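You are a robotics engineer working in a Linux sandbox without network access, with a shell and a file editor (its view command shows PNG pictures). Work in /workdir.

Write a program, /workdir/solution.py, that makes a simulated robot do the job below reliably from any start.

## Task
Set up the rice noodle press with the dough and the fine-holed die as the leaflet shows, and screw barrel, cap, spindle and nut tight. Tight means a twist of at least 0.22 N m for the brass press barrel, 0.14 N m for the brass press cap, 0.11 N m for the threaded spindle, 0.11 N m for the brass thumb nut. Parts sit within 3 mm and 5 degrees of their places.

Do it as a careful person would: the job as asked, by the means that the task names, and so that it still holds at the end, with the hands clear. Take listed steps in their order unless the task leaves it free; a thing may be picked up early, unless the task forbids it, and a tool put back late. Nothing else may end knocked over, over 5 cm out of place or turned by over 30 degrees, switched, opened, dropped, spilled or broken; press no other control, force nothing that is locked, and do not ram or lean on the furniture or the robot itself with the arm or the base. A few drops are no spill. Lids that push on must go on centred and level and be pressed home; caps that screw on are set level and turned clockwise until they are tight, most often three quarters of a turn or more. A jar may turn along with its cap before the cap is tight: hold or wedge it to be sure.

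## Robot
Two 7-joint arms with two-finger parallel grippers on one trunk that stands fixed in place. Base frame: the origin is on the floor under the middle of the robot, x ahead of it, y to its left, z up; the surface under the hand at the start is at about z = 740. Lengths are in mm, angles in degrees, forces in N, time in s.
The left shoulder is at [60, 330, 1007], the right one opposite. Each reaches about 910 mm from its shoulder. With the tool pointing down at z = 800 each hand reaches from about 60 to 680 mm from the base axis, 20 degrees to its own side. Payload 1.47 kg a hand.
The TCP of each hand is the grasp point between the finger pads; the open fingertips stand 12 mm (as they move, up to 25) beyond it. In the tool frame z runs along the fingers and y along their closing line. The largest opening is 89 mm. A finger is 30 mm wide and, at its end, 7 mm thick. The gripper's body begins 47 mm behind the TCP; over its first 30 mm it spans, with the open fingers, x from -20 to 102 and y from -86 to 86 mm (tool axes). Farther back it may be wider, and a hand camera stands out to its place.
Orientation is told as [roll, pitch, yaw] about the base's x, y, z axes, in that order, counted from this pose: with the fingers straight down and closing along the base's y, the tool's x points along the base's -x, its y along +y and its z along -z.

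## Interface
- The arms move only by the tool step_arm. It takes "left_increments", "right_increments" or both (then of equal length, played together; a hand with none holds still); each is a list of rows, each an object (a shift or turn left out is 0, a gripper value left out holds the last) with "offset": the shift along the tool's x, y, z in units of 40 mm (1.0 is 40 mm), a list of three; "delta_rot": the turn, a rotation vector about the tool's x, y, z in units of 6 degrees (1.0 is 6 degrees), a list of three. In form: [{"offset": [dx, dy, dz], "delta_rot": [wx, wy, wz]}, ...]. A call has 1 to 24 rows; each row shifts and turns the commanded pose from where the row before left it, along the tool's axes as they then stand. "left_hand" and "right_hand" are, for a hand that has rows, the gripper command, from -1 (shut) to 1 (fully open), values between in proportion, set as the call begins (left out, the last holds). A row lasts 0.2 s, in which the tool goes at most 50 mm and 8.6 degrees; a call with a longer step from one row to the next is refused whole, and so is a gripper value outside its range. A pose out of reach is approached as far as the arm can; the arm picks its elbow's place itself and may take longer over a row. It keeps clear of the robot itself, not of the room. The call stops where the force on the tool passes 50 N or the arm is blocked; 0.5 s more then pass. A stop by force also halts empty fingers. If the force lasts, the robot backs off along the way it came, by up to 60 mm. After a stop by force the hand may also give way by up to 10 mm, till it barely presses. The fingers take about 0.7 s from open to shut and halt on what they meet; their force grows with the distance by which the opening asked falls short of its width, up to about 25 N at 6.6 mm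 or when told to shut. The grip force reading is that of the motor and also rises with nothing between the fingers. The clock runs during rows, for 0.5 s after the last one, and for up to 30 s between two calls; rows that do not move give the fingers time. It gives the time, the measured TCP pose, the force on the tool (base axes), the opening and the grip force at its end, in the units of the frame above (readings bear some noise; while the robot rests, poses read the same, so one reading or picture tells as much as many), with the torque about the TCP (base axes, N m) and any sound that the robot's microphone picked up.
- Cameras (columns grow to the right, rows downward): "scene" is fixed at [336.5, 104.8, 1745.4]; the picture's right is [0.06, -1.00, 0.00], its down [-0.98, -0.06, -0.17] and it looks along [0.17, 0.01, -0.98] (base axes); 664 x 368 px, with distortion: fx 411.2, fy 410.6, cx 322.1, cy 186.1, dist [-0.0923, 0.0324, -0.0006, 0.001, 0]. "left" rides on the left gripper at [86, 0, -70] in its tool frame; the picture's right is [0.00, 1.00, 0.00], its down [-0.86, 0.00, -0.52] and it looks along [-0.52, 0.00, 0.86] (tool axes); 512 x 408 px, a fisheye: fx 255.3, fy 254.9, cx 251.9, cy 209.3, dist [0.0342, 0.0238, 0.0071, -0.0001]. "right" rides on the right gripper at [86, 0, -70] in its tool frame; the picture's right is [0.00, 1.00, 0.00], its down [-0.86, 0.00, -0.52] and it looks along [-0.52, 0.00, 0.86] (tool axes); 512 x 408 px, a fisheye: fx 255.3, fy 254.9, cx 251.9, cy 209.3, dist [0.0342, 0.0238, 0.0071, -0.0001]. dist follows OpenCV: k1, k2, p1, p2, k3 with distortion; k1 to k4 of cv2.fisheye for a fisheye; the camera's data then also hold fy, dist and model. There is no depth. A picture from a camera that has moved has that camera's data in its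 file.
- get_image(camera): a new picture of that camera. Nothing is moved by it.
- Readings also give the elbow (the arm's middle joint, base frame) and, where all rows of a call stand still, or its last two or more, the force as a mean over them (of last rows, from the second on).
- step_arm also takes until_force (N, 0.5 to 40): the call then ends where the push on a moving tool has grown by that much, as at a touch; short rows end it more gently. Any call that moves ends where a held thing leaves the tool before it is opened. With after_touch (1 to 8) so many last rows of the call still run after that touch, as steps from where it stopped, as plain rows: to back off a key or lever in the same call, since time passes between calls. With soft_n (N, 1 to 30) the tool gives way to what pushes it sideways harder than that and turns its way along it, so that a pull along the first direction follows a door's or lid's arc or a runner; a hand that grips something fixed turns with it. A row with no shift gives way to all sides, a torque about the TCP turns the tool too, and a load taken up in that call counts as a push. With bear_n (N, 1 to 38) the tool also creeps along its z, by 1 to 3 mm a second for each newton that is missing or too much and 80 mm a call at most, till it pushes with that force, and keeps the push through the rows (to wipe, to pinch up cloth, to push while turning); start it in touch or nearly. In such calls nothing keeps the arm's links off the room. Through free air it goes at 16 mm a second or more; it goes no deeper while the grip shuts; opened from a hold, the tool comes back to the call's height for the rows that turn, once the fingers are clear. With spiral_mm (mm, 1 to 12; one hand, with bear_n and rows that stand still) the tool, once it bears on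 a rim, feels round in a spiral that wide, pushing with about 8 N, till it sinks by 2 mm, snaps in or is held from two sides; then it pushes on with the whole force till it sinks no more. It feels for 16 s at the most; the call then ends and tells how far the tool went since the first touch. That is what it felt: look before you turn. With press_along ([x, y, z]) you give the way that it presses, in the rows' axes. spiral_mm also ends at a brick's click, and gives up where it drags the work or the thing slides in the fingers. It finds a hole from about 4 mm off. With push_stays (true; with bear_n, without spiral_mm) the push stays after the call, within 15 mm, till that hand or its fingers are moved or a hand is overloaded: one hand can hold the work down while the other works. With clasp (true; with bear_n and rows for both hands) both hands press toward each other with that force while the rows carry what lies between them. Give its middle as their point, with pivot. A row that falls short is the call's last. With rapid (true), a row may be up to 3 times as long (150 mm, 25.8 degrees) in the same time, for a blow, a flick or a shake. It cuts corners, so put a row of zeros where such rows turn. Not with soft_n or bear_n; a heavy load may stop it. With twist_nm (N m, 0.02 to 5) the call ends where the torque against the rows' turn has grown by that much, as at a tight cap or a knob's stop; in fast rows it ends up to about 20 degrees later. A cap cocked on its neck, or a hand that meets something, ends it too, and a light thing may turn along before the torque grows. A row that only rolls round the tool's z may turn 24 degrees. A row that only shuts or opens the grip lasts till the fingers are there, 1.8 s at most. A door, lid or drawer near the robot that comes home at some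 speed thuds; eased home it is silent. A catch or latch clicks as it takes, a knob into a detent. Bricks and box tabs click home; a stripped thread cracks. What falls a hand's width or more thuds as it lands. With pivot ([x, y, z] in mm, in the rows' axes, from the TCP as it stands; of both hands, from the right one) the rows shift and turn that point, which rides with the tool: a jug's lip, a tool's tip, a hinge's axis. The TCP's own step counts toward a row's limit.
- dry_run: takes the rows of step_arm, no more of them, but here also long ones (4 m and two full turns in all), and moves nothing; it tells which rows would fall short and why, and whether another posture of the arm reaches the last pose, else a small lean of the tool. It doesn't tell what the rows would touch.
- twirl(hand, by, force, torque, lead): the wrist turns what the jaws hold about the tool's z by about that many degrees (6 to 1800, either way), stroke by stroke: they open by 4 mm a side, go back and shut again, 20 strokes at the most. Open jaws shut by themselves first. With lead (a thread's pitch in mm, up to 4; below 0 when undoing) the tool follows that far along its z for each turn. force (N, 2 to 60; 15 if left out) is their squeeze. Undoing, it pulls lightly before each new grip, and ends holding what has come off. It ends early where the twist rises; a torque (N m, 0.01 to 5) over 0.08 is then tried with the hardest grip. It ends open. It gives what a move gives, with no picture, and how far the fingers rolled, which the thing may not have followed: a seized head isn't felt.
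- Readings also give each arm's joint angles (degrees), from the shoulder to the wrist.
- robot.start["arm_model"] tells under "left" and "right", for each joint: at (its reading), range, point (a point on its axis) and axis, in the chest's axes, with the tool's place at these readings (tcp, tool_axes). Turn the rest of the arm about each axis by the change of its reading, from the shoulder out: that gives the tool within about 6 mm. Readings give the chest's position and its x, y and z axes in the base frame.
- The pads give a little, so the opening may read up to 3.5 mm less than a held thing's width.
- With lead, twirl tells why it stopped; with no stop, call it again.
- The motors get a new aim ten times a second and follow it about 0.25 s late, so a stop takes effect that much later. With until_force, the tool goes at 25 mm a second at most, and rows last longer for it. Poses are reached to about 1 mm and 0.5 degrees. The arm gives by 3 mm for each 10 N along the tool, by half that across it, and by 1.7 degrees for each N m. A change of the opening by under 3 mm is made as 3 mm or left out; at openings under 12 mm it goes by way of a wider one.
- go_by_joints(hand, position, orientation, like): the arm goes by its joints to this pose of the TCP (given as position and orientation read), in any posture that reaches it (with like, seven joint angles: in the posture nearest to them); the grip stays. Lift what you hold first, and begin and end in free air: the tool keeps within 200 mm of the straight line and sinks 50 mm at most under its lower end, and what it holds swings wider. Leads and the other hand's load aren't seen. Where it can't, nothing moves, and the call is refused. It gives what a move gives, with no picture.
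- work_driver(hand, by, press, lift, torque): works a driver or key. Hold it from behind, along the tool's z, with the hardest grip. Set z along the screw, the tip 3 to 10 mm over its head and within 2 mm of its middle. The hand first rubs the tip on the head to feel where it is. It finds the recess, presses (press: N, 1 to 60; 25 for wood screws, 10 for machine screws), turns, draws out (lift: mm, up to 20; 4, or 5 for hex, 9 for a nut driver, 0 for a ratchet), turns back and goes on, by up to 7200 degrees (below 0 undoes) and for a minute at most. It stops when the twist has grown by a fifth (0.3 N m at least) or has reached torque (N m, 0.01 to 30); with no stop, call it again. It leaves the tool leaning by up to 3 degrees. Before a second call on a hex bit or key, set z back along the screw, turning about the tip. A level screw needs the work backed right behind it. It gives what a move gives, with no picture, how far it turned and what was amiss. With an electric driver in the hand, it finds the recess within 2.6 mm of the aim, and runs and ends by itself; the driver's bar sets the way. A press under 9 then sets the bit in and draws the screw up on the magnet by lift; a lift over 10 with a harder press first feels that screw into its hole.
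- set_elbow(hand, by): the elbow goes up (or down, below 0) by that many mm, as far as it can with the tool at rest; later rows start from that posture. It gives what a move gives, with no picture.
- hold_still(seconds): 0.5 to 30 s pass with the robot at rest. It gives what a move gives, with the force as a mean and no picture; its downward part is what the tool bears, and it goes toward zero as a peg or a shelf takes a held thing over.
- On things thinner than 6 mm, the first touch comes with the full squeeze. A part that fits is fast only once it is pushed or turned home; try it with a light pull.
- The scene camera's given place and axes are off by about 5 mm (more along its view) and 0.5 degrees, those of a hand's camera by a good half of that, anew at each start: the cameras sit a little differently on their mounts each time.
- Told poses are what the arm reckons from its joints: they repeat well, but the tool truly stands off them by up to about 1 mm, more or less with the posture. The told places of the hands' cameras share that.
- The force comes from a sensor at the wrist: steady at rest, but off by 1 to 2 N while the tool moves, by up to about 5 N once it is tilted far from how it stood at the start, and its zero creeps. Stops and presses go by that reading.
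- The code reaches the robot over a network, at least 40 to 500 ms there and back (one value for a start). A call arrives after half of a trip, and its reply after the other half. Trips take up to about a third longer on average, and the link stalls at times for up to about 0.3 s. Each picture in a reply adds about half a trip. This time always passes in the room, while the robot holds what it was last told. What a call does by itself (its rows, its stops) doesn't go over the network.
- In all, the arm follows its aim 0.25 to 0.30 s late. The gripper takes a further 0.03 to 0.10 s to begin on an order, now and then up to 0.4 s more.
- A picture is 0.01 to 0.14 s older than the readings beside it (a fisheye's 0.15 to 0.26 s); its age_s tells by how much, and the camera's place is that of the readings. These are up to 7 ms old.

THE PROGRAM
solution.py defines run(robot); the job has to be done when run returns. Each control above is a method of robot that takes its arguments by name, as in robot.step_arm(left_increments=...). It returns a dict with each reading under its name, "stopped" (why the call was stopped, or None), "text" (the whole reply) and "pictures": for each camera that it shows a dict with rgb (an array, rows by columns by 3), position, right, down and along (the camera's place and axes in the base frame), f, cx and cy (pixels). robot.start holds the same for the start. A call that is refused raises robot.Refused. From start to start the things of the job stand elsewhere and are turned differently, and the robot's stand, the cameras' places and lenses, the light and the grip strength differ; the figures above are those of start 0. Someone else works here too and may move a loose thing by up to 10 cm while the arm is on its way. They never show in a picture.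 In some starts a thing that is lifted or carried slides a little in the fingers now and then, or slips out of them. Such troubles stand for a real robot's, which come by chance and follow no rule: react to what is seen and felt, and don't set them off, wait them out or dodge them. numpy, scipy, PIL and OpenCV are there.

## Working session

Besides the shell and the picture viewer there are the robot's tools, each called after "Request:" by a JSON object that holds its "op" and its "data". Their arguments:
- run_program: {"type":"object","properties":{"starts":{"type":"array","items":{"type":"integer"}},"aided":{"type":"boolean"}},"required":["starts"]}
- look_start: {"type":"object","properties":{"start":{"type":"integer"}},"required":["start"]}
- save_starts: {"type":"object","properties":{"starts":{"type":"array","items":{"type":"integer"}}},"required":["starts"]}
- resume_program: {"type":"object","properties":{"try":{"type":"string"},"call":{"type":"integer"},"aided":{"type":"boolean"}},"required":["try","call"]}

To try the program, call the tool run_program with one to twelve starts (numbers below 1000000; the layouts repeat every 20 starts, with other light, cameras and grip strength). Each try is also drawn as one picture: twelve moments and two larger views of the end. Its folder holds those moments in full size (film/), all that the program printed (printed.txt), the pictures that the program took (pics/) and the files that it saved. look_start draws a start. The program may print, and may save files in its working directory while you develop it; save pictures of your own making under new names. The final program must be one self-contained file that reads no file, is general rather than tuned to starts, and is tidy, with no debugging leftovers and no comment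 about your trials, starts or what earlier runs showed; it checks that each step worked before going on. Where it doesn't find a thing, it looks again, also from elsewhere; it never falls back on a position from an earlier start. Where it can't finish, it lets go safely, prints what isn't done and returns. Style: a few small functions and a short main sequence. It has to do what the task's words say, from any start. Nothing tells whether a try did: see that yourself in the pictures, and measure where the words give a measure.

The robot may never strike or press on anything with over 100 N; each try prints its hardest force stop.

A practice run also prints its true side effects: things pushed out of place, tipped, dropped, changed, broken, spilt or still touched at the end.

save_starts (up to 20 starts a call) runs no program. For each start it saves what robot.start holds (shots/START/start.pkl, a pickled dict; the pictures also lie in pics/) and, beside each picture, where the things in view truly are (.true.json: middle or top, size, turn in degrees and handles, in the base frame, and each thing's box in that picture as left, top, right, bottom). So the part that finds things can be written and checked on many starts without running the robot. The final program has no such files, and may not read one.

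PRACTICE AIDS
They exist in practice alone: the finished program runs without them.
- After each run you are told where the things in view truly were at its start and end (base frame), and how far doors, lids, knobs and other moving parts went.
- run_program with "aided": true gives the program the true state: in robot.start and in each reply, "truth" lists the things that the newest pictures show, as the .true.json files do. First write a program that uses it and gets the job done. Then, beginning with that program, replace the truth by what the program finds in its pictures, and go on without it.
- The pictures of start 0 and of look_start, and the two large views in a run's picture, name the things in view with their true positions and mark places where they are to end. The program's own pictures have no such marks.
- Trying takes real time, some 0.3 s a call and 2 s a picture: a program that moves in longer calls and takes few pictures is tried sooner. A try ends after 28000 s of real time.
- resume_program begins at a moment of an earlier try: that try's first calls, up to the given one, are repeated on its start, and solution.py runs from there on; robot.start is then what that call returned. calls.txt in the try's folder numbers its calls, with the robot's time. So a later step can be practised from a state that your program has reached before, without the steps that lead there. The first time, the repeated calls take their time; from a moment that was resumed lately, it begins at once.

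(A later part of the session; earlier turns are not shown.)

Request:
{"op": "run_program", "data": {"starts": [122,123,124,125,126,127,128,129,130,136,141,131]}}

```text
start 122: the program ran to its end; ended at 690 s after 452 calls; force stops 0; side effects: none; picture: runs/036_start122/film.png
truly, at the start (base frame, mm): three-legged press stand middle [588.0, 23.0, 787.0], turned -88.0 degrees; fine-holed die middle [365.0, 61.0, 763.0], turned 86.0 degrees; rice dough roll middle [473.0, 177.0, 771.0], turned 110.0 degrees; steel piston middle [641.0, -130.0, 755.0], turned -38.0 degrees; press crank middle [442.0, -81.0, 765.0], turned -102.0 degrees; brass press barrel middle [602.0, 190.0, 785.0], turned -166.0 degrees; brass press cap middle [528.0, -134.0, 757.0], turned 74.0 degrees; threaded spindle middle [355.0, -100.0, 796.0], turned 86.0 degrees; brass thumb nut middle [284.0, -53.0, 747.0], turned -103.0 degrees; tiffin spoon middle [342.0, 318.0, 811.0], turned -90.0 degrees; tiffin fork middle [406.0, 318.0, 811.0], turned -90.0 degrees; star die middle [370.0, 142.0, 763.0], turned 86.0 degrees; folded blue t-shirt middle [389.0, -387.0, 771.0], turned -89.0 degrees; small steel saucer middle [473.0, 177.0, 745.0], turned 110.0 degrees; wooden die board middle [363.0, 25.0, 758.0], turned -94.0 degrees; wide-holed die middle [360.0, -21.0, 763.0], turned 86.0 degrees
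truly, at the end (base frame, mm): three-legged press stand middle [587.0, 23.0, 787.0], turned -88.0 degrees; fine-holed die middle [583.0, 23.0, 821.0], turned 92.0 degrees; rice dough roll middle [582.0, 23.0, 850.0], turned 96.0 degrees; steel piston middle [583.0, 23.0, 893.0], turned -49.0 degrees; press crank middle [600.0, -7.0, 1009.0], turned -61.0 degrees; brass press barrel middle [583.0, 23.0, 868.0], turned -29.0 degrees; brass press cap middle [583.0, 23.0, 918.0], turned -52.0 degrees; threaded spindle middle [583.0, 23.0, 957.0], turned 121.0 degrees; brass thumb nut middle [583.0, 23.0, 1002.0], turned -136.0 degrees; tiffin fork middle [406.0, 318.0, 811.0], turned -90.0 degrees; tiffin spoon middle [342.0, 318.0, 811.0], turned -90.0 degrees; folded blue t-shirt middle [389.0, -387.0, 771.0], turned -89.0 degrees; sauce cup middle [434.0, 422.0, 755.0], turned 90.0 degrees; stew cup middle [434.0, 508.0, 755.0], turned 90.0 degrees; teal cup lid middle [349.0, 422.0, 746.0], turned 90.0 degrees; folded blue t-shirt middle [399.0, -382.0, 750.0], turned -91.0 degrees

start 123: the program ran to its end; ended at 713 s after 463 calls; force stops 0; side effects: none; picture: runs/036_start123/film.png
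truly, at the start (base frame, mm): three-legged press stand middle [538.0, 37.0, 787.0], turned -83.0 degrees; fine-holed die middle [386.0, 72.0, 763.0], turned 92.0 degrees; rice dough roll middle [560.0, 191.0, 771.0], turned 93.0 degrees; steel piston middle [634.0, -100.0, 755.0], turned -119.0 degrees; press crank middle [399.0, -196.0, 765.0], turned 129.0 degrees; brass press barrel middle [668.0, 189.0, 785.0], turned -149.0 degrees; brass press cap middle [531.0, -104.0, 757.0], turned 152.0 degrees; threaded spindle middle [391.0, -89.0, 796.0], turned 92.0 degrees; brass thumb nut middle [470.0, 209.0, 747.0], turned 32.0 degrees; tiffin spoon middle [392.0, 318.0, 811.0], turned -90.0 degrees; tiffin fork middle [456.0, 318.0, 811.0], turned -90.0 degrees; star die middle [384.0, 154.0, 763.0], turned 92.0 degrees; wooden cutlery block middle [424.0, 320.0, 758.0], turned -90.0 degrees; small steel saucer middle [560.0, 191.0, 745.0], turned 93.0 degrees; wide-holed die middle [389.0, -10.0, 763.0], turned 92.0 degrees; wooden die board middle [387.0, 36.0, 758.0], turned -88.0 degrees
truly, at the end (base frame, mm): three-legged press stand middle [537.0, 37.0, 787.0], turned -84.0 degrees; press crank middle [549.0, 6.0, 1009.0], turned -64.0 degrees; brass press barrel middle [533.0, 36.0, 868.0], turned -57.0 degrees; brass press cap middle [533.0, 36.0, 918.0], turned 41.0 degrees; threaded spindle middle [533.0, 36.0, 957.0], turned 120.0 degrees; brass thumb nut middle [533.0, 36.0, 1002.0], turned 162.0 degrees; tiffin spoon middle [392.0, 318.0, 811.0], turned -90.0 degrees; tiffin fork middle [456.0, 318.0, 811.0], turned -90.0 degrees; folded blue t-shirt middle [439.0, -387.0, 771.0], turned -89.0 degrees; teal cup lid middle [399.0, 422.0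, 746.0], turned 90.0 degrees; sauce cup middle [484.0, 422.0, 755.0], turned 90.0 degrees; teal cup lid middle [399.0, 508.0, 746.0], turned 90.0 degrees; stew cup middle [484.0, 508.0, 755.0], turned 90.0 degrees; folded blue t-shirt middle [449.0, -382.0, 750.0], turned -91.0 degrees; wooden cutlery block middle [424.0, 320.0, 758.0], turned -90.0 degrees; carrier handle middle [444.0, 625.0, 764.0], turned -90.0 degrees

start 124: the program ran to its end; ended at 814 s after 484 calls; force stops 0; side effects: none; picture: runs/036_start124/film.png
truly, at the start (base frame, mm): three-legged press stand middle [511.0, 39.0, 787.0], turned -90.0 degrees; fine-holed die middle [332.0, 62.0, 763.0], turned 98.0 degrees; rice dough roll middle [444.0, 175.0, 771.0], turned 91.0 degrees; steel piston middle [623.0, -154.0, 755.0], turned 93.0 degrees; press crank middle [413.0, -164.0, 765.0], turned -4.0 degrees; brass press barrel middle [632.0, 245.0, 785.0], turned -108.0 degrees; brass press cap middle [537.0, -98.0, 757.0], turned 52.0 degrees; threaded spindle middle [354.0, -97.0, 796.0], turned 98.0 degrees; brass thumb nut middle [582.0, 159.0, 747.0], turned -95.0 degrees; tiffin fork middle [406.0, 318.0, 811.0], turned -90.0 degrees; tiffin spoon middle [342.0, 318.0, 811.0], turned -90.0 degrees; small steel saucer middle [444.0, 175.0, 745.0], turned 91.0 degrees; star die middle [321.0, 144.0, 763.0], turned 98.0 degrees; wide-holed die middle [343.0, -19.0, 763.0], turned 98.0 degrees; wooden cutlery block middle [374.0, 320.0, 758.0], turned -90.0 degrees; wooden die board middle [337.0, 27.0, 758.0], turned -82.0 degrees
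truly, at the end (base frame, mm): three-legged press stand middle [511.0, 39.0, 787.0], turned -90.0 degrees; press crank middle [481.0, 16.0, 1009.0], turned -139.0 degrees; brass press barrel middle [507.0, 39.0, 868.0], turned 132.0 degrees; brass press cap middle [507.0, 39.0, 918.0], turned -45.0 degrees; threaded spindle middle [507.0, 39.0, 957.0], turned 134.0 degrees; brass thumb nut middle [507.0, 39.0, 1002.0], turned 57.0 degrees; tiffin fork middle [406.0, 318.0, 811.0], turned -90.0 degrees; tiffin spoon middle [342.0, 318.0, 811.0], turned -90.0 degrees; folded blue t-shirt middle [389.0, -387.0, 771.0], turned -89.0 degrees; sauce cup middle [434.0, 422.0, 755.0], turned 90.0 degrees; stew cup middle [434.0, 508.0, 755.0], turned 90.0 degrees; folded blue t-shirt middle [399.0, -383.0, 750.0], turned -91.0 degrees; teal cup lid middle [349.0, 422.0, 746.0], turned 90.0 degrees; teal cup lid middle [349.0, 508.0, 746.0], turned 90.0 degrees; wooden cutlery block middle [374.0, 320.0, 758.0], turned -90.0 degrees; tiffin carrier frame middle [529.0, 625.0, 838.0], turned -90.0 degrees

start 125: the program ran to its end; ended at 2114 s after 870 calls; force stops 0; side effects: none; picture: runs/036_start125/film.png
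truly, at the start (base frame, mm): three-legged press stand middle [570.0, -63.0, 787.0], turned -83.0 degrees; fine-holed die middle [338.0, 17.0, 763.0], turned 94.0 degrees; rice dough roll middle [468.0, 84.0, 771.0], turned 82.0 degrees; steel piston middle [626.0, -217.0, 755.0], turned -112.0 degrees; press crank middle [404.0, -268.0, 765.0], turned 40.0 degrees; brass press barrel middle [596.0, 65.0, 785.0], turned 178.0 degrees; brass press cap middle [543.0, -233.0, 757.0], turned -72.0 degrees; threaded spindle middle [349.0, -144.0, 796.0], turned 94.0 degrees; brass thumb nut middle [446.0, -39.0, 747.0], turned 61.0 degrees; tiffin fork middle [406.0, 218.0, 811.0], turned -90.0 degrees; tiffin spoon middle [342.0, 218.0, 811.0], turned -90.0 degrees; star die middle [332.0, 99.0, 763.0], turned 94.0 degrees; folded blue t-shirt middle [389.0, -487.0, 771.0], turned -89.0 degrees; wide-holed die middle [343.0, -65.0, 763.0], turned 94.0 degrees; wooden die board middle [340.0, -19.0, 758.0], turned -86.0 degrees; small steel saucer middle [468.0, 84.0, 745.0], turned 82.0 degrees
truly, at the end (base frame, mm): three-legged press stand middle [519.0, -64.0, 787.0], turned -86.0 degrees; press crank middle [547.0, -85.0, 1004.0], turned -32.0 degrees; brass press barrel middle [514.0, -64.0, 868.0], turned -30.0 degrees; brass press cap middle [514.0, -64.0, 918.0], turned 18.0 degrees; threaded spindle middle [514.0, -64.0, 957.0], turned -122.0 degrees; brass thumb nut middle [446.0, -39.0, 747.0], turned 61.0 degrees; folded blue t-shirt middle [389.0, -487.0, 771.0], turned -89.0 degrees; tiffin carrier frame middle [529.0, 525.0, 838.0], turned -90.0 degrees; stew cup middle [434.0, 408.0, 755.0], turned 90.0 degrees; carrier handle middle [394.0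, 525.0, 764.0], turned -90.0 degrees; folded blue t-shirt middle [399.0, -482.0, 750.0], turned -91.0 degrees; teal cup lid middle [349.0, 408.0, 746.0], turned 90.0 degrees; tiffin fork middle [406.0, 218.0, 811.0], turned -90.0 degrees; sauce cup middle [434.0, 322.0, 755.0], turned 90.0 degrees; tiffin spoon middle [342.0, 218.0, 811.0], turned -90.0 degrees; teal cup lid middle [349.0, 322.0, 746.0], turned 90.0 degrees
Not fitted: nut (stopped in row 21 (right hand): the force on the tool changed by as much as was asked; the commanded pose now lies on the row's line, as far along as the tool got).

start 126: the program ran to its end; ended at 735 s after 455 calls; force stops 0; side effects: none; picture: runs/036_start126/film.png
truly, at the start (base frame, mm): three-legged press stand middle [609.0, 28.0, 787.0], turned -85.0 degrees; fine-holed die middle [395.0, 162.0, 763.0], turned 95.0 degrees; rice dough roll middle [509.0, 180.0, 771.0], turned 90.0 degrees; steel piston middle [669.0, -108.0, 755.0], turned -86.0 degrees; press crank middle [426.0, -119.0, 765.0], turned -48.0 degrees; brass press barrel middle [690.0, 193.0, 785.0], turned -86.0 degrees; brass press cap middle [603.0, 189.0, 757.0], turned -14.0 degrees; threaded spindle middle [409.0, 2.0, 796.0], turned 95.0 degrees; brass thumb nut middle [530.0, -142.0, 747.0], turned 169.0 degrees; tiffin spoon middle [392.0, 318.0, 811.0], turned -90.0 degrees; tiffin fork middle [456.0, 318.0, 811.0], turned -90.0 degrees; star die middle [387.0, 244.0, 763.0], turned 95.0 degrees; wide-holed die middle [402.0, 80.0, 763.0], turned 95.0 degrees; folded blue t-shirt middle [439.0, -387.0, 771.0], turned -89.0 degrees; wooden die board middle [398.0, 126.0, 758.0], turned -85.0 degrees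; folded blue t-shirt middle [449.0, -382.0, 750.0], turned -91.0 degrees
truly, at the end (base frame, mm): three-legged press stand middle [609.0, 28.0, 787.0], turned -85.0 degrees; press crank middle [617.0, 60.0, 1009.0], turned 69.0 degrees; brass press barrel middle [605.0, 28.0, 868.0], turned -24.0 degrees; brass press cap middle [605.0, 28.0, 918.0], turned 144.0 degrees; threaded spindle middle [605.0, 28.0, 957.0], turned -108.0 degrees; brass thumb nut middle [605.0, 28.0, 1002.0], turned 27.0 degrees; tiffin spoon middle [392.0, 318.0, 811.0], turned -90.0 degrees; tiffin fork middle [456.0, 318.0, 811.0], turned -90.0 degrees; folded blue t-shirt middle [439.0, -387.0, 771.0], turned -89.0 degrees; teal cup lid middle [399.0, 422.0, 746.0], turned 90.0 degrees; sauce cup middle [484.0, 422.0, 755.0], turned 90.0 degrees; teal cup lid middle [399.0, 508.0, 746.0], turned 90.0 degrees; stew cup middle [484.0, 508.0, 755.0], turned 90.0 degrees; folded blue t-shirt middle [449.0, -382.0, 750.0], turned -91.0 degrees; wooden cutlery block middle [424.0, 320.0, 758.0], turned -90.0 degrees; star die middle [387.0, 244.0, 763.0], turned 95.0 degrees

start 127: the program ran to its end; ended at 706 s after 480 calls; force stops 0; side effects: none; picture: runs/036_start127/film.png
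truly, at the start (base frame, mm): three-legged press stand middle [573.0, 18.0, 787.0], turned -90.0 degrees; fine-holed die middle [313.0, 21.0, 763.0], turned 91.0 degrees; rice dough roll middle [487.0, 161.0, 771.0], turned 96.0 degrees; steel piston middle [629.0, -142.0, 755.0], turned -164.0 degrees; press crank middle [399.0, -58.0, 765.0], turned -91.0 degrees; brass press barrel middle [625.0, 161.0, 785.0], turned 130.0 degrees; brass press cap middle [503.0, -120.0, 757.0], turned 121.0 degrees; threaded spindle middle [317.0, -140.0, 796.0], turned 91.0 degrees; brass thumb nut middle [375.0, 194.0, 747.0], turned 112.0 degrees; tiffin fork middle [406.0, 318.0, 811.0], turned -90.0 degrees; tiffin spoon middle [342.0, 318.0, 811.0], turned -90.0 degrees; wide-holed die middle [315.0, -61.0, 763.0], turned 91.0 degrees; wooden cutlery block middle [374.0, 320.0, 758.0], turned -90.0 degrees; star die middle [312.0, 103.0, 763.0], turned 91.0 degrees; small steel saucer middle [487.0, 161.0, 745.0], turned 96.0 degrees; folded blue t-shirt middle [389.0, -387.0, 771.0], turned -89.0 degrees
truly, at the end (base frame, mm): three-legged press stand middle [573.0, 18.0, 787.0], turned -90.0 degrees; press crank middle [579.0, -14.0, 1010.0], turned -74.0 degrees; brass press barrel middle [569.0, 18.0, 868.0], turned -98.0 degrees; brass press cap middle [569.0, 18.0, 918.0], turned 12.0 degrees; threaded spindle middle [569.0, 18.0, 957.0], turned 20.0 degrees; brass thumb nut middle [569.0, 18.0, 1002.0], turned -117.0 degrees; tiffin fork middle [406.0, 318.0, 811.0], turned -90.0 degrees; tiffin spoon middle [342.0, 318.0, 811.0], turned -90.0 degrees; folded blue t-shirt middle [389.0, -387.0, 771.0], turned -89.0 degrees; sauce cup middle [434.0, 422.0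, 755.0], turned 90.0 degrees; stew cup middle [434.0, 508.0, 755.0], turned 90.0 degrees; folded blue t-shirt middle [399.0, -382.0, 750.0], turned -91.0 degrees; teal cup lid middle [349.0, 422.0, 746.0], turned 90.0 degrees; teal cup lid middle [349.0, 508.0, 746.0], turned 90.0 degrees; wooden cutlery block middle [374.0, 320.0, 758.0], turned -90.0 degrees; tiffin carrier frame middle [529.0, 625.0, 838.0], turned -90.0 degrees

start 128: the program ran to its end; ended at 847 s after 445 calls; force stops 0; side effects: none; picture: runs/036_start128/film.png
truly, at the start (base frame, mm): three-legged press stand middle [555.0, 30.0, 787.0], turned -86.0 degrees; fine-holed die middle [341.0, 70.0, 763.0], turned 93.0 degrees; rice dough roll middle [447.0, 177.0, 771.0], turned 97.0 degrees; steel piston middle [643.0, -116.0, 755.0], turned -117.0 degrees; press crank middle [451.0, -125.0, 765.0], turned -82.0 degrees; brass press barrel middle [600.0, 166.0, 785.0], turned -118.0 degrees; brass press cap middle [534.0, -117.0, 757.0], turned 105.0 degrees; threaded spindle middle [349.0, -91.0, 796.0], turned 93.0 degrees; brass thumb nut middle [425.0, 81.0, 747.0], turned -168.0 degrees; tiffin fork middle [406.0, 318.0, 811.0], turned -90.0 degrees; tiffin spoon middle [342.0, 318.0, 811.0], turned -90.0 degrees; small steel saucer middle [447.0, 177.0, 745.0], turned 97.0 degrees; tiffin carrier lid middle [524.0, 310.0, 754.0], turned 90.0 degrees; wooden cutlery block middle [374.0, 320.0, 758.0], turned -90.0 degrees; star die middle [337.0, 152.0, 763.0], turned 93.0 degrees; sauce cup middle [434.0, 422.0, 755.0], turned 90.0 degrees
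truly, at the end (base frame, mm): three-legged press stand middle [555.0, 30.0, 787.0], turned -86.0 degrees; press crank middle [580.0, 12.0, 1009.0], turned -31.0 degrees; brass press barrel middle [551.0, 30.0, 868.0], turned 7.0 degrees; brass press cap middle [551.0, 30.0, 918.0], turned -114.0 degrees; threaded spindle middle [551.0, 30.0, 957.0], turned 152.0 degrees; brass thumb nut middle [551.0, 30.0, 1002.0], turned 72.0 degrees; tiffin fork middle [406.0, 318.0, 811.0], turned -90.0 degrees; tiffin spoon middle [342.0, 318.0, 811.0], turned -90.0 degrees; folded blue t-shirt middle [389.0, -387.0, 771.0], turned -89.0 degrees; sauce cup middle [434.0, 422.0, 755.0], turned 90.0 degrees; stew cup middle [434.0, 508.0, 755.0], turned 90.0 degrees; teal cup lid middle [349.0, 422.0, 746.0], turned 90.0 degrees; folded blue t-shirt middle [399.0, -382.0, 750.0], turned -91.0 degrees; teal cup lid middle [349.0, 508.0, 746.0], turned 90.0 degrees; wooden cutlery block middle [374.0, 320.0, 758.0], turned -90.0 degrees; tiffin carrier frame middle [529.0, 625.0, 838.0], turned -90.0 degrees

start 129: the program ran to its end; ended at 1492 s after 746 calls; force stops 0; side effects: none; picture: runs/036_start129/film.png
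truly, at the start (base frame, mm): three-legged press stand middle [548.0, 30.0, 787.0], turned 76.0 degrees; fine-holed die middle [327.0, 48.0, 763.0], turned 95.0 degrees; rice dough roll middle [468.0, 190.0, 771.0], turned 94.0 degrees; steel piston middle [570.0, -130.0, 755.0], turned -103.0 degrees; press crank middle [409.0, -14.0, 765.0], turned 99.0 degrees; brass press barrel middle [636.0, 239.0, 785.0], turned -96.0 degrees; brass press cap middle [478.0, -122.0, 757.0], turned -37.0 degrees; threaded spindle middle [341.0, -113.0, 796.0], turned 95.0 degrees; brass thumb nut middle [345.0, 244.0, 747.0], turned -18.0 degrees; tiffin fork middle [406.0, 318.0, 811.0], turned -90.0 degrees; tiffin spoon middle [342.0, 318.0, 811.0], turned -90.0 degrees; small steel saucer middle [468.0, 190.0, 745.0], turned 94.0 degrees; star die middle [319.0, 129.0, 763.0], turned 95.0 degrees; wooden cutlery block middle [374.0, 320.0, 758.0], turned -90.0 degrees; wide-holed die middle [334.0, -34.0, 763.0], turned 95.0 degrees; tiffin carrier lid middle [524.0, 310.0, 754.0], turned 90.0 degrees
truly, at the end (base frame, mm): three-legged press stand middle [548.0, 30.0, 787.0], turned 76.0 degrees; press crank middle [578.0, 57.0, 1005.0], turned 45.0 degrees; brass press barrel middle [552.0, 29.0, 868.0], turned 63.0 degrees; brass press cap middle [552.0, 29.0, 918.0], turned 33.0 degrees; threaded spindle middle [552.0, 29.0, 957.0], turned -134.0 degrees; brass thumb nut middle [389.0, -24.0, 753.0], turned -45.0 degrees; tiffin fork middle [406.0, 318.0, 811.0], turned -90.0 degrees; tiffin spoon middle [342.0, 318.0, 811.0], turned -90.0 degrees; folded blue t-shirt middle [389.0, -387.0, 771.0], turned -89.0 degrees; sauce cup middle [434.0, 422.0, 755.0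], turned 90.0 degrees; stew cup middle [434.0, 508.0, 755.0], turned 90.0 degrees; teal cup lid middle [349.0, 422.0, 746.0], turned 90.0 degrees; folded blue t-shirt middle [399.0, -382.0, 750.0], turned -91.0 degrees; teal cup lid middle [349.0, 508.0, 746.0], turned 90.0 degrees; wooden cutlery block middle [374.0, 320.0, 758.0], turned -90.0 degrees; tiffin carrier frame middle [529.0, 625.0, 838.0], turned -90.0 degrees
Not fitted: nut (the fingers did not close on the nut).

start 130: the program ran to its end; ended at 969 s after 534 calls; force stops 0; side effects: none; picture: runs/036_start130/film.png
truly, at the start (base frame, mm): three-legged press stand middle [638.0, -25.0, 787.0], turned -90.0 degrees; fine-holed die middle [425.0, 44.0, 763.0], turned 89.0 degrees; rice dough roll middle [612.0, 130.0, 771.0], turned 99.0 degrees; steel piston middle [700.0, -180.0, 755.0], turned 29.0 degrees; press crank middle [506.0, -244.0, 765.0], turned 58.0 degrees; brass press barrel middle [716.0, 151.0, 785.0], turned 60.0 degrees; brass press cap middle [607.0, -152.0, 757.0], turned -67.0 degrees; threaded spindle middle [421.0, -117.0, 796.0], turned 89.0 degrees; brass thumb nut middle [751.0, -52.0, 747.0], turned -99.0 degrees; tiffin spoon middle [442.0, 268.0, 811.0], turned -90.0 degrees; tiffin fork middle [506.0, 268.0, 811.0], turned -90.0 degrees; star die middle [426.0, 126.0, 763.0], turned 89.0 degrees; folded blue t-shirt middle [489.0, -436.0, 771.0], turned -89.0 degrees; wide-holed die middle [423.0, -38.0, 763.0], turned 89.0 degrees; folded blue t-shirt middle [499.0, -432.0, 750.0], turned -91.0 degrees; wooden cutlery block middle [474.0, 270.0, 758.0], turned -90.0 degrees
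truly, at the end (base frame, mm): three-legged press stand middle [553.0, 6.0, 787.0], turned -89.0 degrees; fine-holed die middle [549.0, 5.0, 821.0], turned 76.0 degrees; rice dough roll middle [547.0, 5.0, 850.0], turned 81.0 degrees; steel piston middle [549.0, 6.0, 893.0], turned 57.0 degrees; press crank middle [525.0, 30.0, 1009.0], turned 133.0 degrees; brass press barrel middle [549.0, 6.0, 868.0], turned -28.0 degrees; brass press cap middle [549.0, 6.0, 918.0], turned 69.0 degrees; threaded spindle middle [549.0, 6.0, 957.0], turned 136.0 degrees; brass thumb nut middle [549.0, 6.0, 1002.0], turned -124.0 degrees; tiffin spoon middle [442.0, 268.0, 811.0], turned -90.0 degrees; folded blue t-shirt middle [489.0, -436.0, 771.0], turned -89.0 degrees; tiffin fork middle [506.0, 268.0, 811.0], turned -90.0 degrees; teal cup lid middle [449.0, 458.0, 746.0], turned 90.0 degrees; folded blue t-shirt middle [499.0, -432.0, 750.0], turned -91.0 degrees; teal cup lid middle [449.0, 372.0, 746.0], turned 90.0 degrees; stew cup middle [534.0, 458.0, 755.0], turned 90.0 degrees

start 136: the program ran to its end; ended at 2112 s after 932 calls; force stops 0; side effects: none; picture: runs/036_start136/film.png
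truly, at the start (base frame, mm): three-legged press stand middle [500.0, 21.0, 787.0], turned -94.0 degrees; fine-holed die middle [342.0, 70.0, 763.0], turned 92.0 degrees; rice dough roll middle [502.0, 186.0, 771.0], turned 85.0 degrees; steel piston middle [642.0, -55.0, 755.0], turned -134.0 degrees; press crank middle [414.0, -126.0, 765.0], turned 77.0 degrees; brass press barrel middle [625.0, 194.0, 785.0], turned 26.0 degrees; brass press cap middle [485.0, -105.0, 757.0], turned 90.0 degrees; threaded spindle middle [347.0, -91.0, 796.0], turned 92.0 degrees; brass thumb nut middle [627.0, 36.0, 747.0], turned -15.0 degrees; tiffin fork middle [406.0, 318.0, 811.0], turned -90.0 degrees; tiffin spoon middle [342.0, 318.0, 811.0], turned -90.0 degrees; small steel saucer middle [502.0, 186.0, 745.0], turned 85.0 degrees; wooden cutlery block middle [374.0, 320.0, 758.0], turned -90.0 degrees; tiffin carrier lid middle [524.0, 310.0, 754.0], turned 90.0 degrees; star die middle [340.0, 152.0, 763.0], turned 92.0 degrees; sauce cup middle [434.0, 422.0, 755.0], turned 90.0 degrees
truly, at the end (base frame, mm): three-legged press stand middle [500.0, 21.0, 787.0], turned -94.0 degrees; press crank middle [464.0, 43.0, 1005.0], turned 146.0 degrees; brass press barrel middle [496.0, 21.0, 868.0], turned -102.0 degrees; brass press cap middle [496.0, 21.0, 918.0], turned -38.0 degrees; threaded spindle middle [496.0, 21.0, 957.0], turned -124.0 degrees; brass thumb nut middle [558.0, 62.0, 753.0], turned -54.0 degrees; tiffin fork middle [406.0, 318.0, 811.0], turned -90.0 degrees; tiffin spoon middle [342.0, 318.0, 811.0], turned -90.0 degrees; folded blue t-shirt middle [389.0, -387.0, 771.0], turned -89.0 degrees; sauce cup middle [434.0, 422.0, 755.0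], turned 90.0 degrees; stew cup middle [434.0, 508.0, 755.0], turned 90.0 degrees; teal cup lid middle [349.0, 422.0, 746.0], turned 90.0 degrees; folded blue t-shirt middle [399.0, -383.0, 750.0], turned -91.0 degrees; teal cup lid middle [349.0, 508.0, 746.0], turned 90.0 degrees; wooden cutlery block middle [374.0, 320.0, 758.0], turned -90.0 degrees; tiffin carrier frame middle [529.0, 625.0, 838.0], turned -90.0 degrees
Not fitted: nut (stopped in row 20 (left hand): the force on the tool changed by as much as was asked; the commanded pose now lies on the row's line, as far along as the tool got).

start 141: the program ran to its end; ended at 707 s after 466 calls; force stops 0; side effects: none; picture: runs/036_start141/film.png
truly, at the start (base frame, mm): three-legged press stand middle [530.0, 16.0, 787.0], turned -90.0 degrees; fine-holed die middle [327.0, 115.0, 763.0], turned 95.0 degrees; rice dough roll middle [474.0, 167.0, 771.0], turned 112.0 degrees; steel piston middle [665.0, -63.0, 755.0], turned 158.0 degrees; press crank middle [447.0, -124.0, 765.0], turned 89.0 degrees; brass press barrel middle [609.0, 198.0, 785.0], turned 23.0 degrees; brass press cap middle [544.0, -125.0, 757.0], turned 15.0 degrees; threaded spindle middle [340.0, -45.0, 796.0], turned 95.0 degrees; brass thumb nut middle [683.0, 96.0, 747.0], turned 32.0 degrees; tiffin spoon middle [342.0, 318.0, 811.0], turned -90.0 degrees; tiffin fork middle [406.0, 318.0, 811.0], turned -90.0 degrees; star die middle [320.0, 197.0, 763.0], turned 95.0 degrees; wide-holed die middle [334.0, 33.0, 763.0], turned 95.0 degrees; wooden die board middle [330.0, 79.0, 758.0], turned -85.0 degrees; small steel saucer middle [474.0, 167.0, 745.0], turned 112.0 degrees; wooden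 cutlery block middle [374.0, 320.0, 758.0], turned -90.0 degrees
truly, at the end (base frame, mm): three-legged press stand middle [530.0, 16.0, 787.0], turned -90.0 degrees; press crank middle [547.0, -11.0, 1009.0], turned -52.0 degrees; brass press barrel middle [526.0, 16.0, 868.0], turned 130.0 degrees; brass press cap middle [526.0, 16.0, 918.0], turned -101.0 degrees; threaded spindle middle [526.0, 16.0, 957.0], turned -138.0 degrees; brass thumb nut middle [526.0, 16.0, 1002.0], turned -85.0 degrees; tiffin fork middle [406.0, 318.0, 811.0], turned -90.0 degrees; tiffin spoon middle [342.0, 318.0, 811.0], turned -90.0 degrees; folded blue t-shirt middle [389.0, -387.0, 771.0], turned -89.0 degrees; sauce cup middle [434.0, 422.0, 755.0], turned 90.0 degrees; stew cup middle [434.0, 508.0, 755.0], turned 90.0 degrees; teal cup lid middle [349.0, 422.0, 746.0], turned 90.0 degrees; folded blue t-shirt middle [399.0, -382.0, 750.0], turned -91.0 degrees; teal cup lid middle [349.0, 508.0, 746.0], turned 90.0 degrees; wooden cutlery block middle [374.0, 320.0, 758.0], turned -90.0 degrees; tiffin carrier frame middle [529.0, 625.0, 838.0], turned -90.0 degrees

start 131: the program ran to its end; ended at 900 s after 537 calls; force stops 0; side effects: none; picture: runs/036_start131/film.png
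truly, at the start (base frame, mm): three-legged press stand middle [504.0, 84.0, 787.0], turned -88.0 degrees; fine-holed die middle [360.0, 142.0, 763.0], turned 93.0 degrees; rice dough roll middle [489.0, 236.0, 771.0], turned 85.0 degrees; steel piston middle [624.0, -15.0, 755.0], turned 89.0 degrees; press crank middle [428.0, -70.0, 765.0], turned -90.0 degrees; brass press barrel middle [589.0, 250.0, 785.0], turned -167.0 degrees; brass press cap middle [502.0, -59.0, 757.0], turned -84.0 degrees; threaded spindle middle [369.0, -19.0, 796.0], turned 93.0 degrees; brass thumb nut middle [288.0, 25.0, 747.0], turned -75.0 degrees; tiffin fork middle [406.0, 368.0, 811.0], turned -90.0 degrees; tiffin spoon middle [342.0, 368.0, 811.0], turned -90.0 degrees; wide-holed die middle [364.0, 60.0, 763.0], turned 93.0 degrees; star die middle [355.0, 224.0, 763.0], turned 93.0 degrees; wooden die board middle [362.0, 106.0, 758.0], turned -87.0 degrees; wooden cutlery block middle [374.0, 370.0, 758.0], turned -90.0 degrees; small steel saucer middle [489.0, 236.0, 745.0], turned 85.0 degrees
truly, at the end (base frame, mm): three-legged press stand middle [504.0, 84.0, 787.0], turned -88.0 degrees; press crank middle [520.0, 57.0, 1009.0], turned -54.0 degrees; brass press barrel middle [500.0, 84.0, 868.0], turned -134.0 degrees; brass press cap middle [500.0, 84.0, 918.0], turned 30.0 degrees; threaded spindle middle [500.0, 84.0, 957.0], turned -141.0 degrees; brass thumb nut middle [500.0, 84.0, 1002.0], turned 40.0 degrees; tiffin fork middle [406.0, 368.0, 811.0], turned -90.0 degrees; tiffin spoon middle [342.0, 368.0, 811.0], turned -90.0 degrees; sauce cup middle [434.0, 472.0, 755.0], turned 90.0 degrees; folded blue t-shirt middle [389.0, -337.0, 771.0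], turned -89.0 degrees; wooden cutlery block middle [374.0, 370.0, 758.0], turned -90.0 degrees; teal cup lid middle [349.0, 472.0, 746.0], turned 90.0 degrees; stew cup middle [434.0, 558.0, 755.0], turned 90.0 degrees; folded blue t-shirt middle [399.0, -332.0, 750.0], turned -91.0 degrees; teal cup lid middle [349.0, 558.0, 746.0], turned 90.0 degrees; tiffin carrier lid middle [524.0, 360.0, 754.0], turned 90.0 degrees
```

```bash
cd /workdir; cat tmp/p1.py; for s in 125 129 136; do ls runs/036_start$s/pics/*.png | wc -l; done; ls runs/036_start125 runs/036_start125/pics | head -20; cat runs/036_start125/pics/060*.json
```

```text
import sys,glob,cv2,numpy as np
ims=[]
for a in sys.argv[2:]:
    s,lo,hi,*st=a.split(',')
    F=sorted(glob.glob(f'runs/{sys.argv[1]}_start{s}/pics/*.png'))
    for i in range(int(lo),min(int(hi),len(F)),int(st[0]) if st else 1):
        im=cv2.resize(cv2.imread(F[i]),(256,204),interpolation=cv2.INTER_AREA); cv2.putText(im,f'{s} #{i} '+F[i].split('/')[-1][:5],(2,14),0,.5,(255,255,0),1); ims.append(im)
while len(ims)%7: ims.append(ims[0]*0)
cv2.imwrite('tmp/a.png',np.vstack([np.hstack(ims[i:i+7]) for i in range(0,len(ims),7)]))
161
117
170
runs/036_start125:
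calls.txt
film
film.png
pics
printed.txt
solution.py

runs/036_start125/pics:
000_left.json
000_left.png
000_right.json
000_right.png
000_scene.json
000_scene.png
002_left.json
002_left.png
004_right.json
004_right.png
011_left.jsoncat: 'runs/036_start125/pics/060*.json': No such file or directory
```

View /workdir/runs/036_start125/film.png

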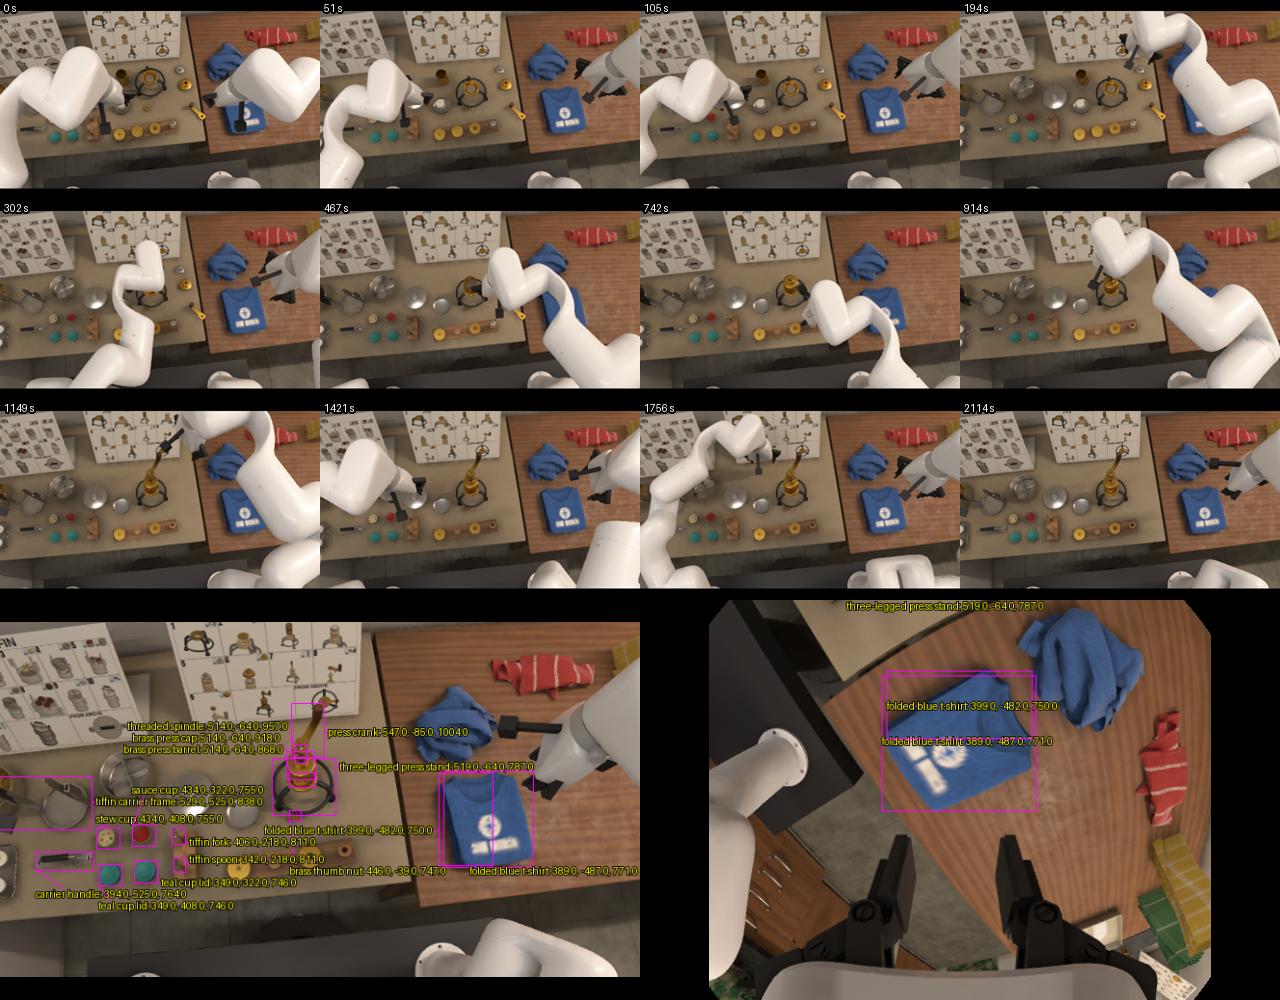

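```bash
cd /workdir; python tmp/p1.py 036 129,47,117
```

```text
(no output)
```

View /workdir/tmp/a.png

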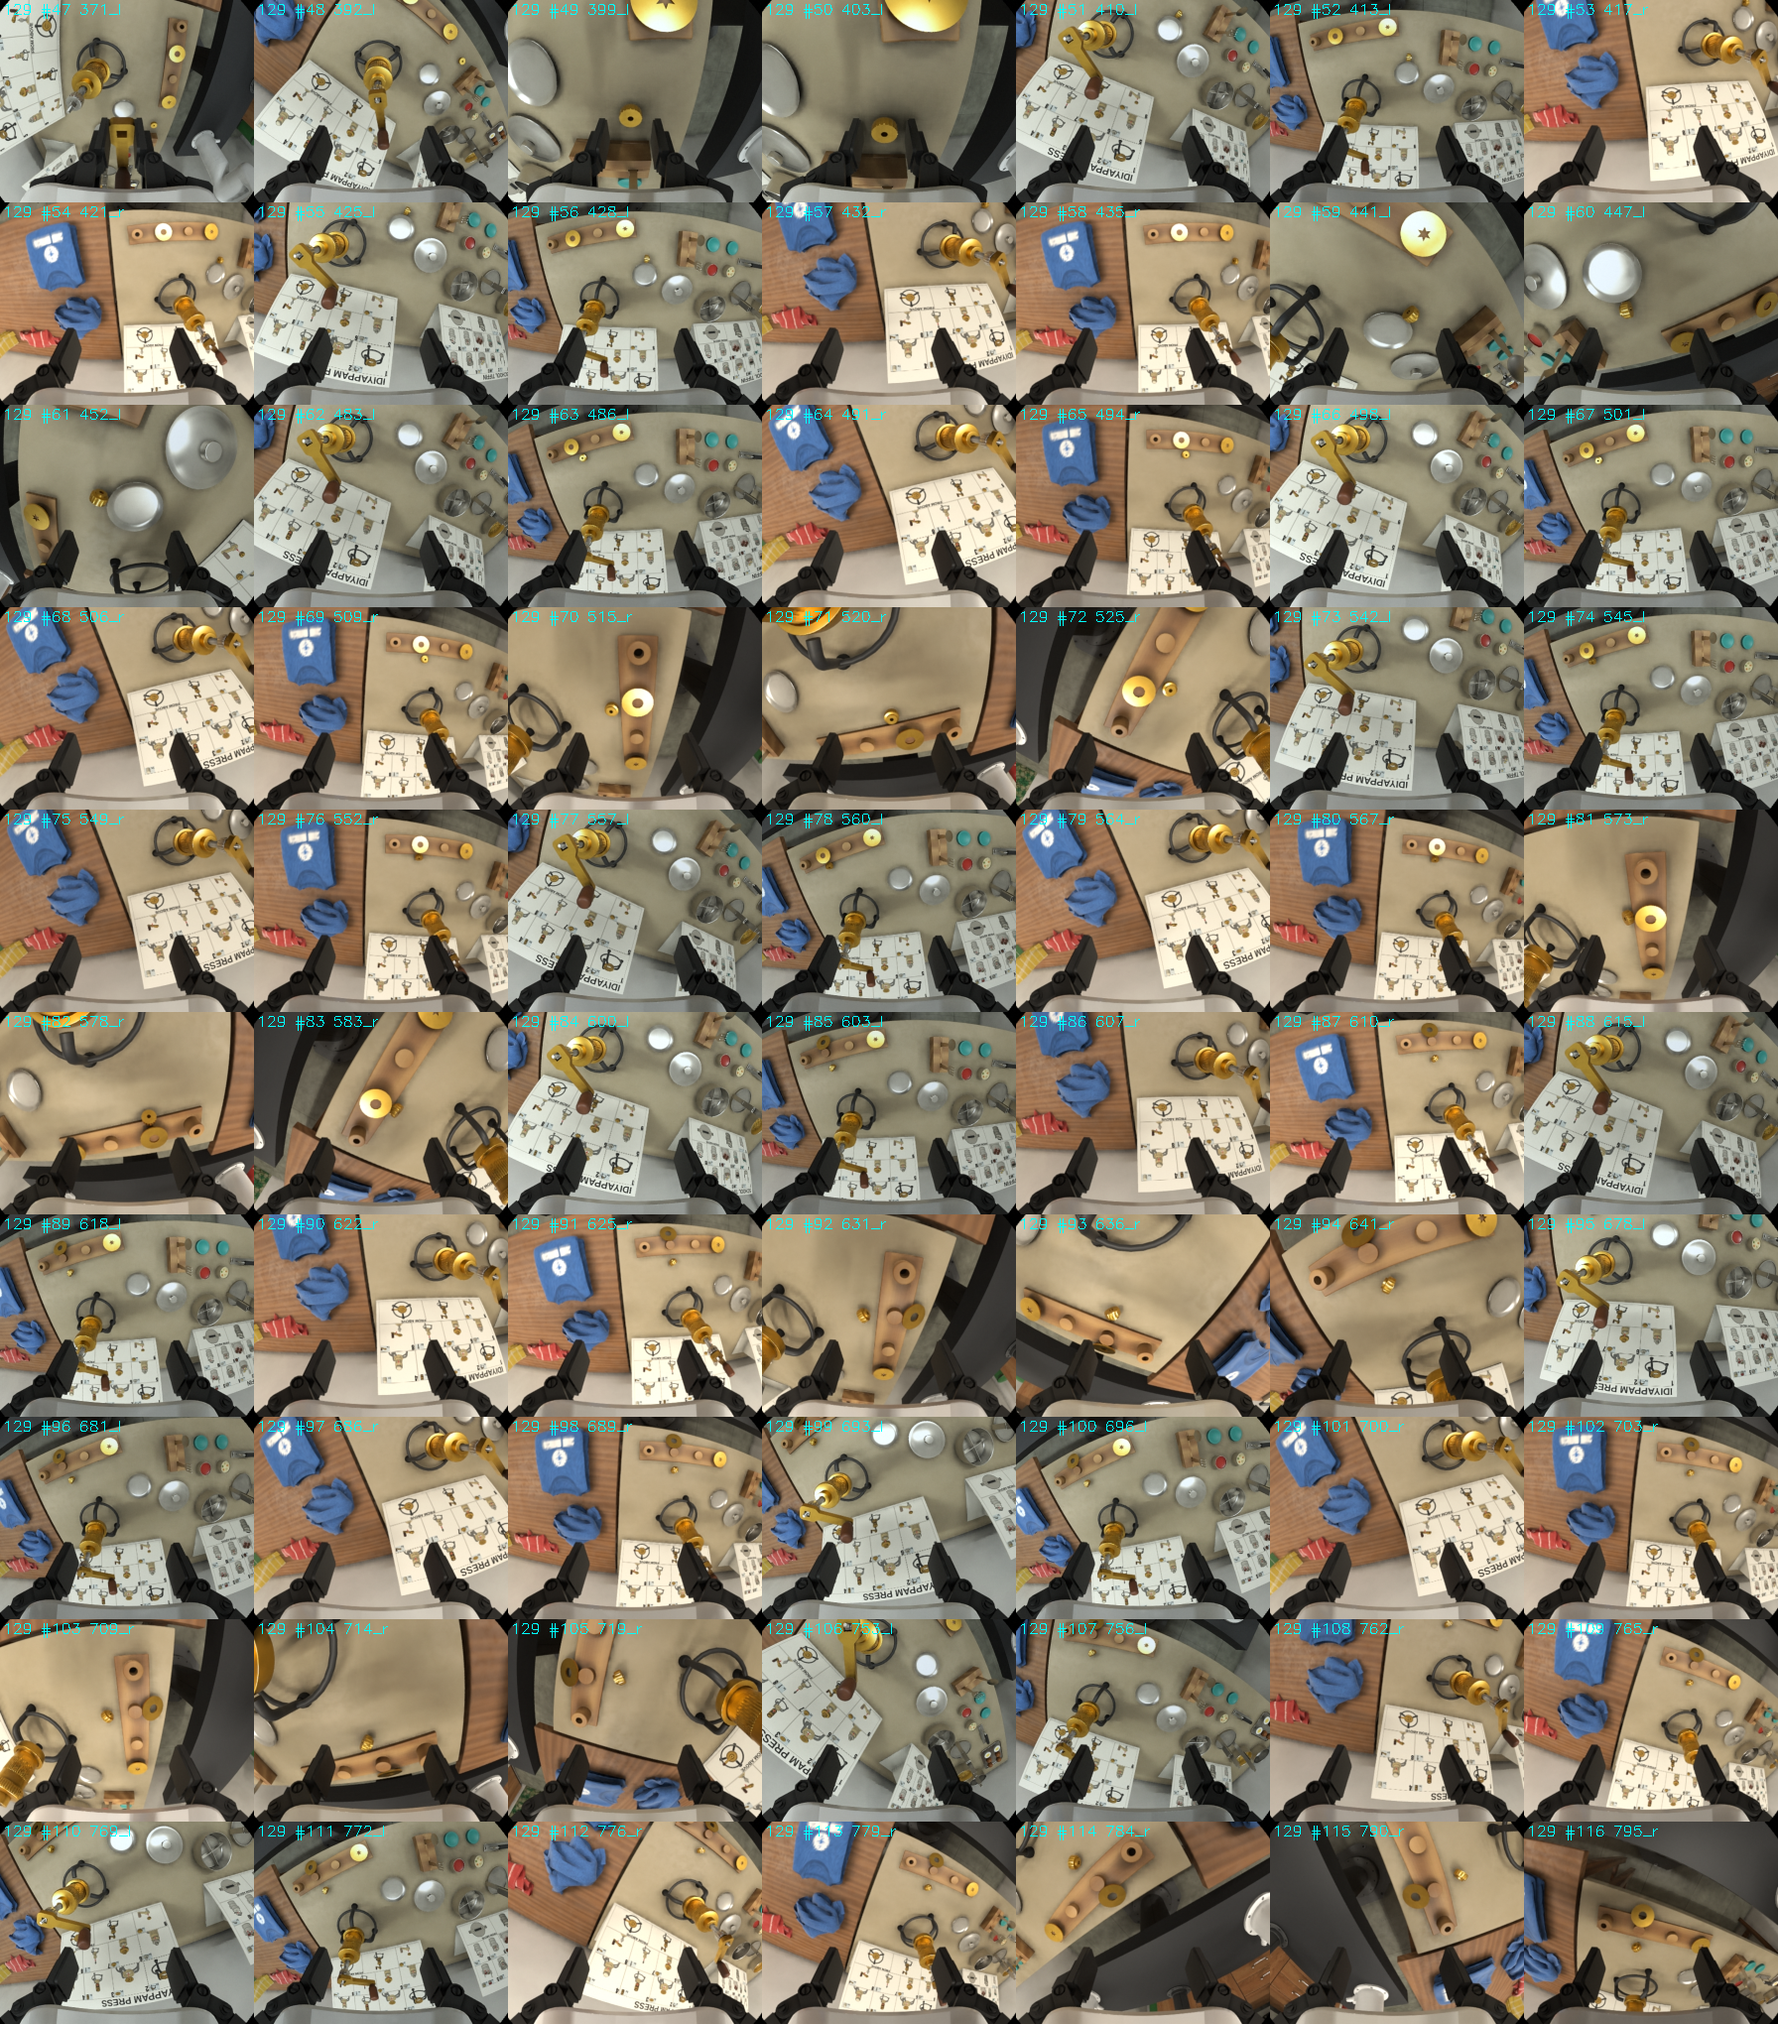

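```bash
cd /workdir; python tmp/p1.py 036 136,19,26 136,50,106; sed -n 452,482p runs/036_start129/calls.txt | tr '\n' ';'; echo; sed -n 641,678p runs/036_start129/calls.txt | tr '\n' ';'
```

```text
452 714.5 s get_image;453 717.5 s step_arm;454 720.1 s step_arm;455 720.9 s step_arm;456 721.0 s get_image;457 722.8 s step_arm;458 723.5 s step_arm;459 723.6 s get_image;460 753.0 s step_arm;461 755.1 s step_arm;462 764.3 s step_arm;463 765.1 s step_arm;464 765.2 s get_image;465 767.1 s step_arm;466 769.4 s step_arm;467 779.3 s step_arm;468 780.1 s step_arm;469 780.2 s get_image;470 782.3 s step_arm;471 786.2 s step_arm;472 795.4 s step_arm;473 796.2 s step_arm;474 796.3 s get_image;475 799.3 s set_elbow;476 800.4 s set_elbow;477 802.4 s step_arm;478 806.0 s step_arm;479 809.2 s step_arm;480 820.4 s step_arm;481 821.2 s step_arm;482 822.0 s step_arm;
641 1200.1 s get_image;642 1201.9 s step_arm;643 1202.7 s step_arm;644 1202.8 s get_image;645 1227.6 s step_arm;646 1230.0 s step_arm;647 1237.9 s step_arm;648 1238.7 s step_arm;649 1238.8 s get_image;650 1240.4 s step_arm;651 1242.8 s step_arm;652 1253.6 s step_arm;653 1254.4 s step_arm;654 1254.5 s get_image;655 1256.6 s step_arm;656 1260.2 s step_arm;657 1268.5 s step_arm;658 1269.3 s step_arm;659 1269.4 s get_image;660 1273.2 s set_elbow;661 1274.4 s set_elbow;662 1276.1 s step_arm;663 1278.9 s step_arm;664 1282.1 s step_arm;665 1293.7 s step_arm;666 1294.4 s step_arm;667 1295.2 s step_arm;668 1298.4 s step_arm;669 1299.2 s step_arm;670 1300.2 s step_arm;671 1302.6 s step_arm;672 1308.0 s step_arm;673 1310.4 s step_arm;674 1311.2 s step_arm;675 1314.0 s step_arm;676 1314.9 s step_arm;677 1318.7 s step_arm;678 1319.5 s step_arm;
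```

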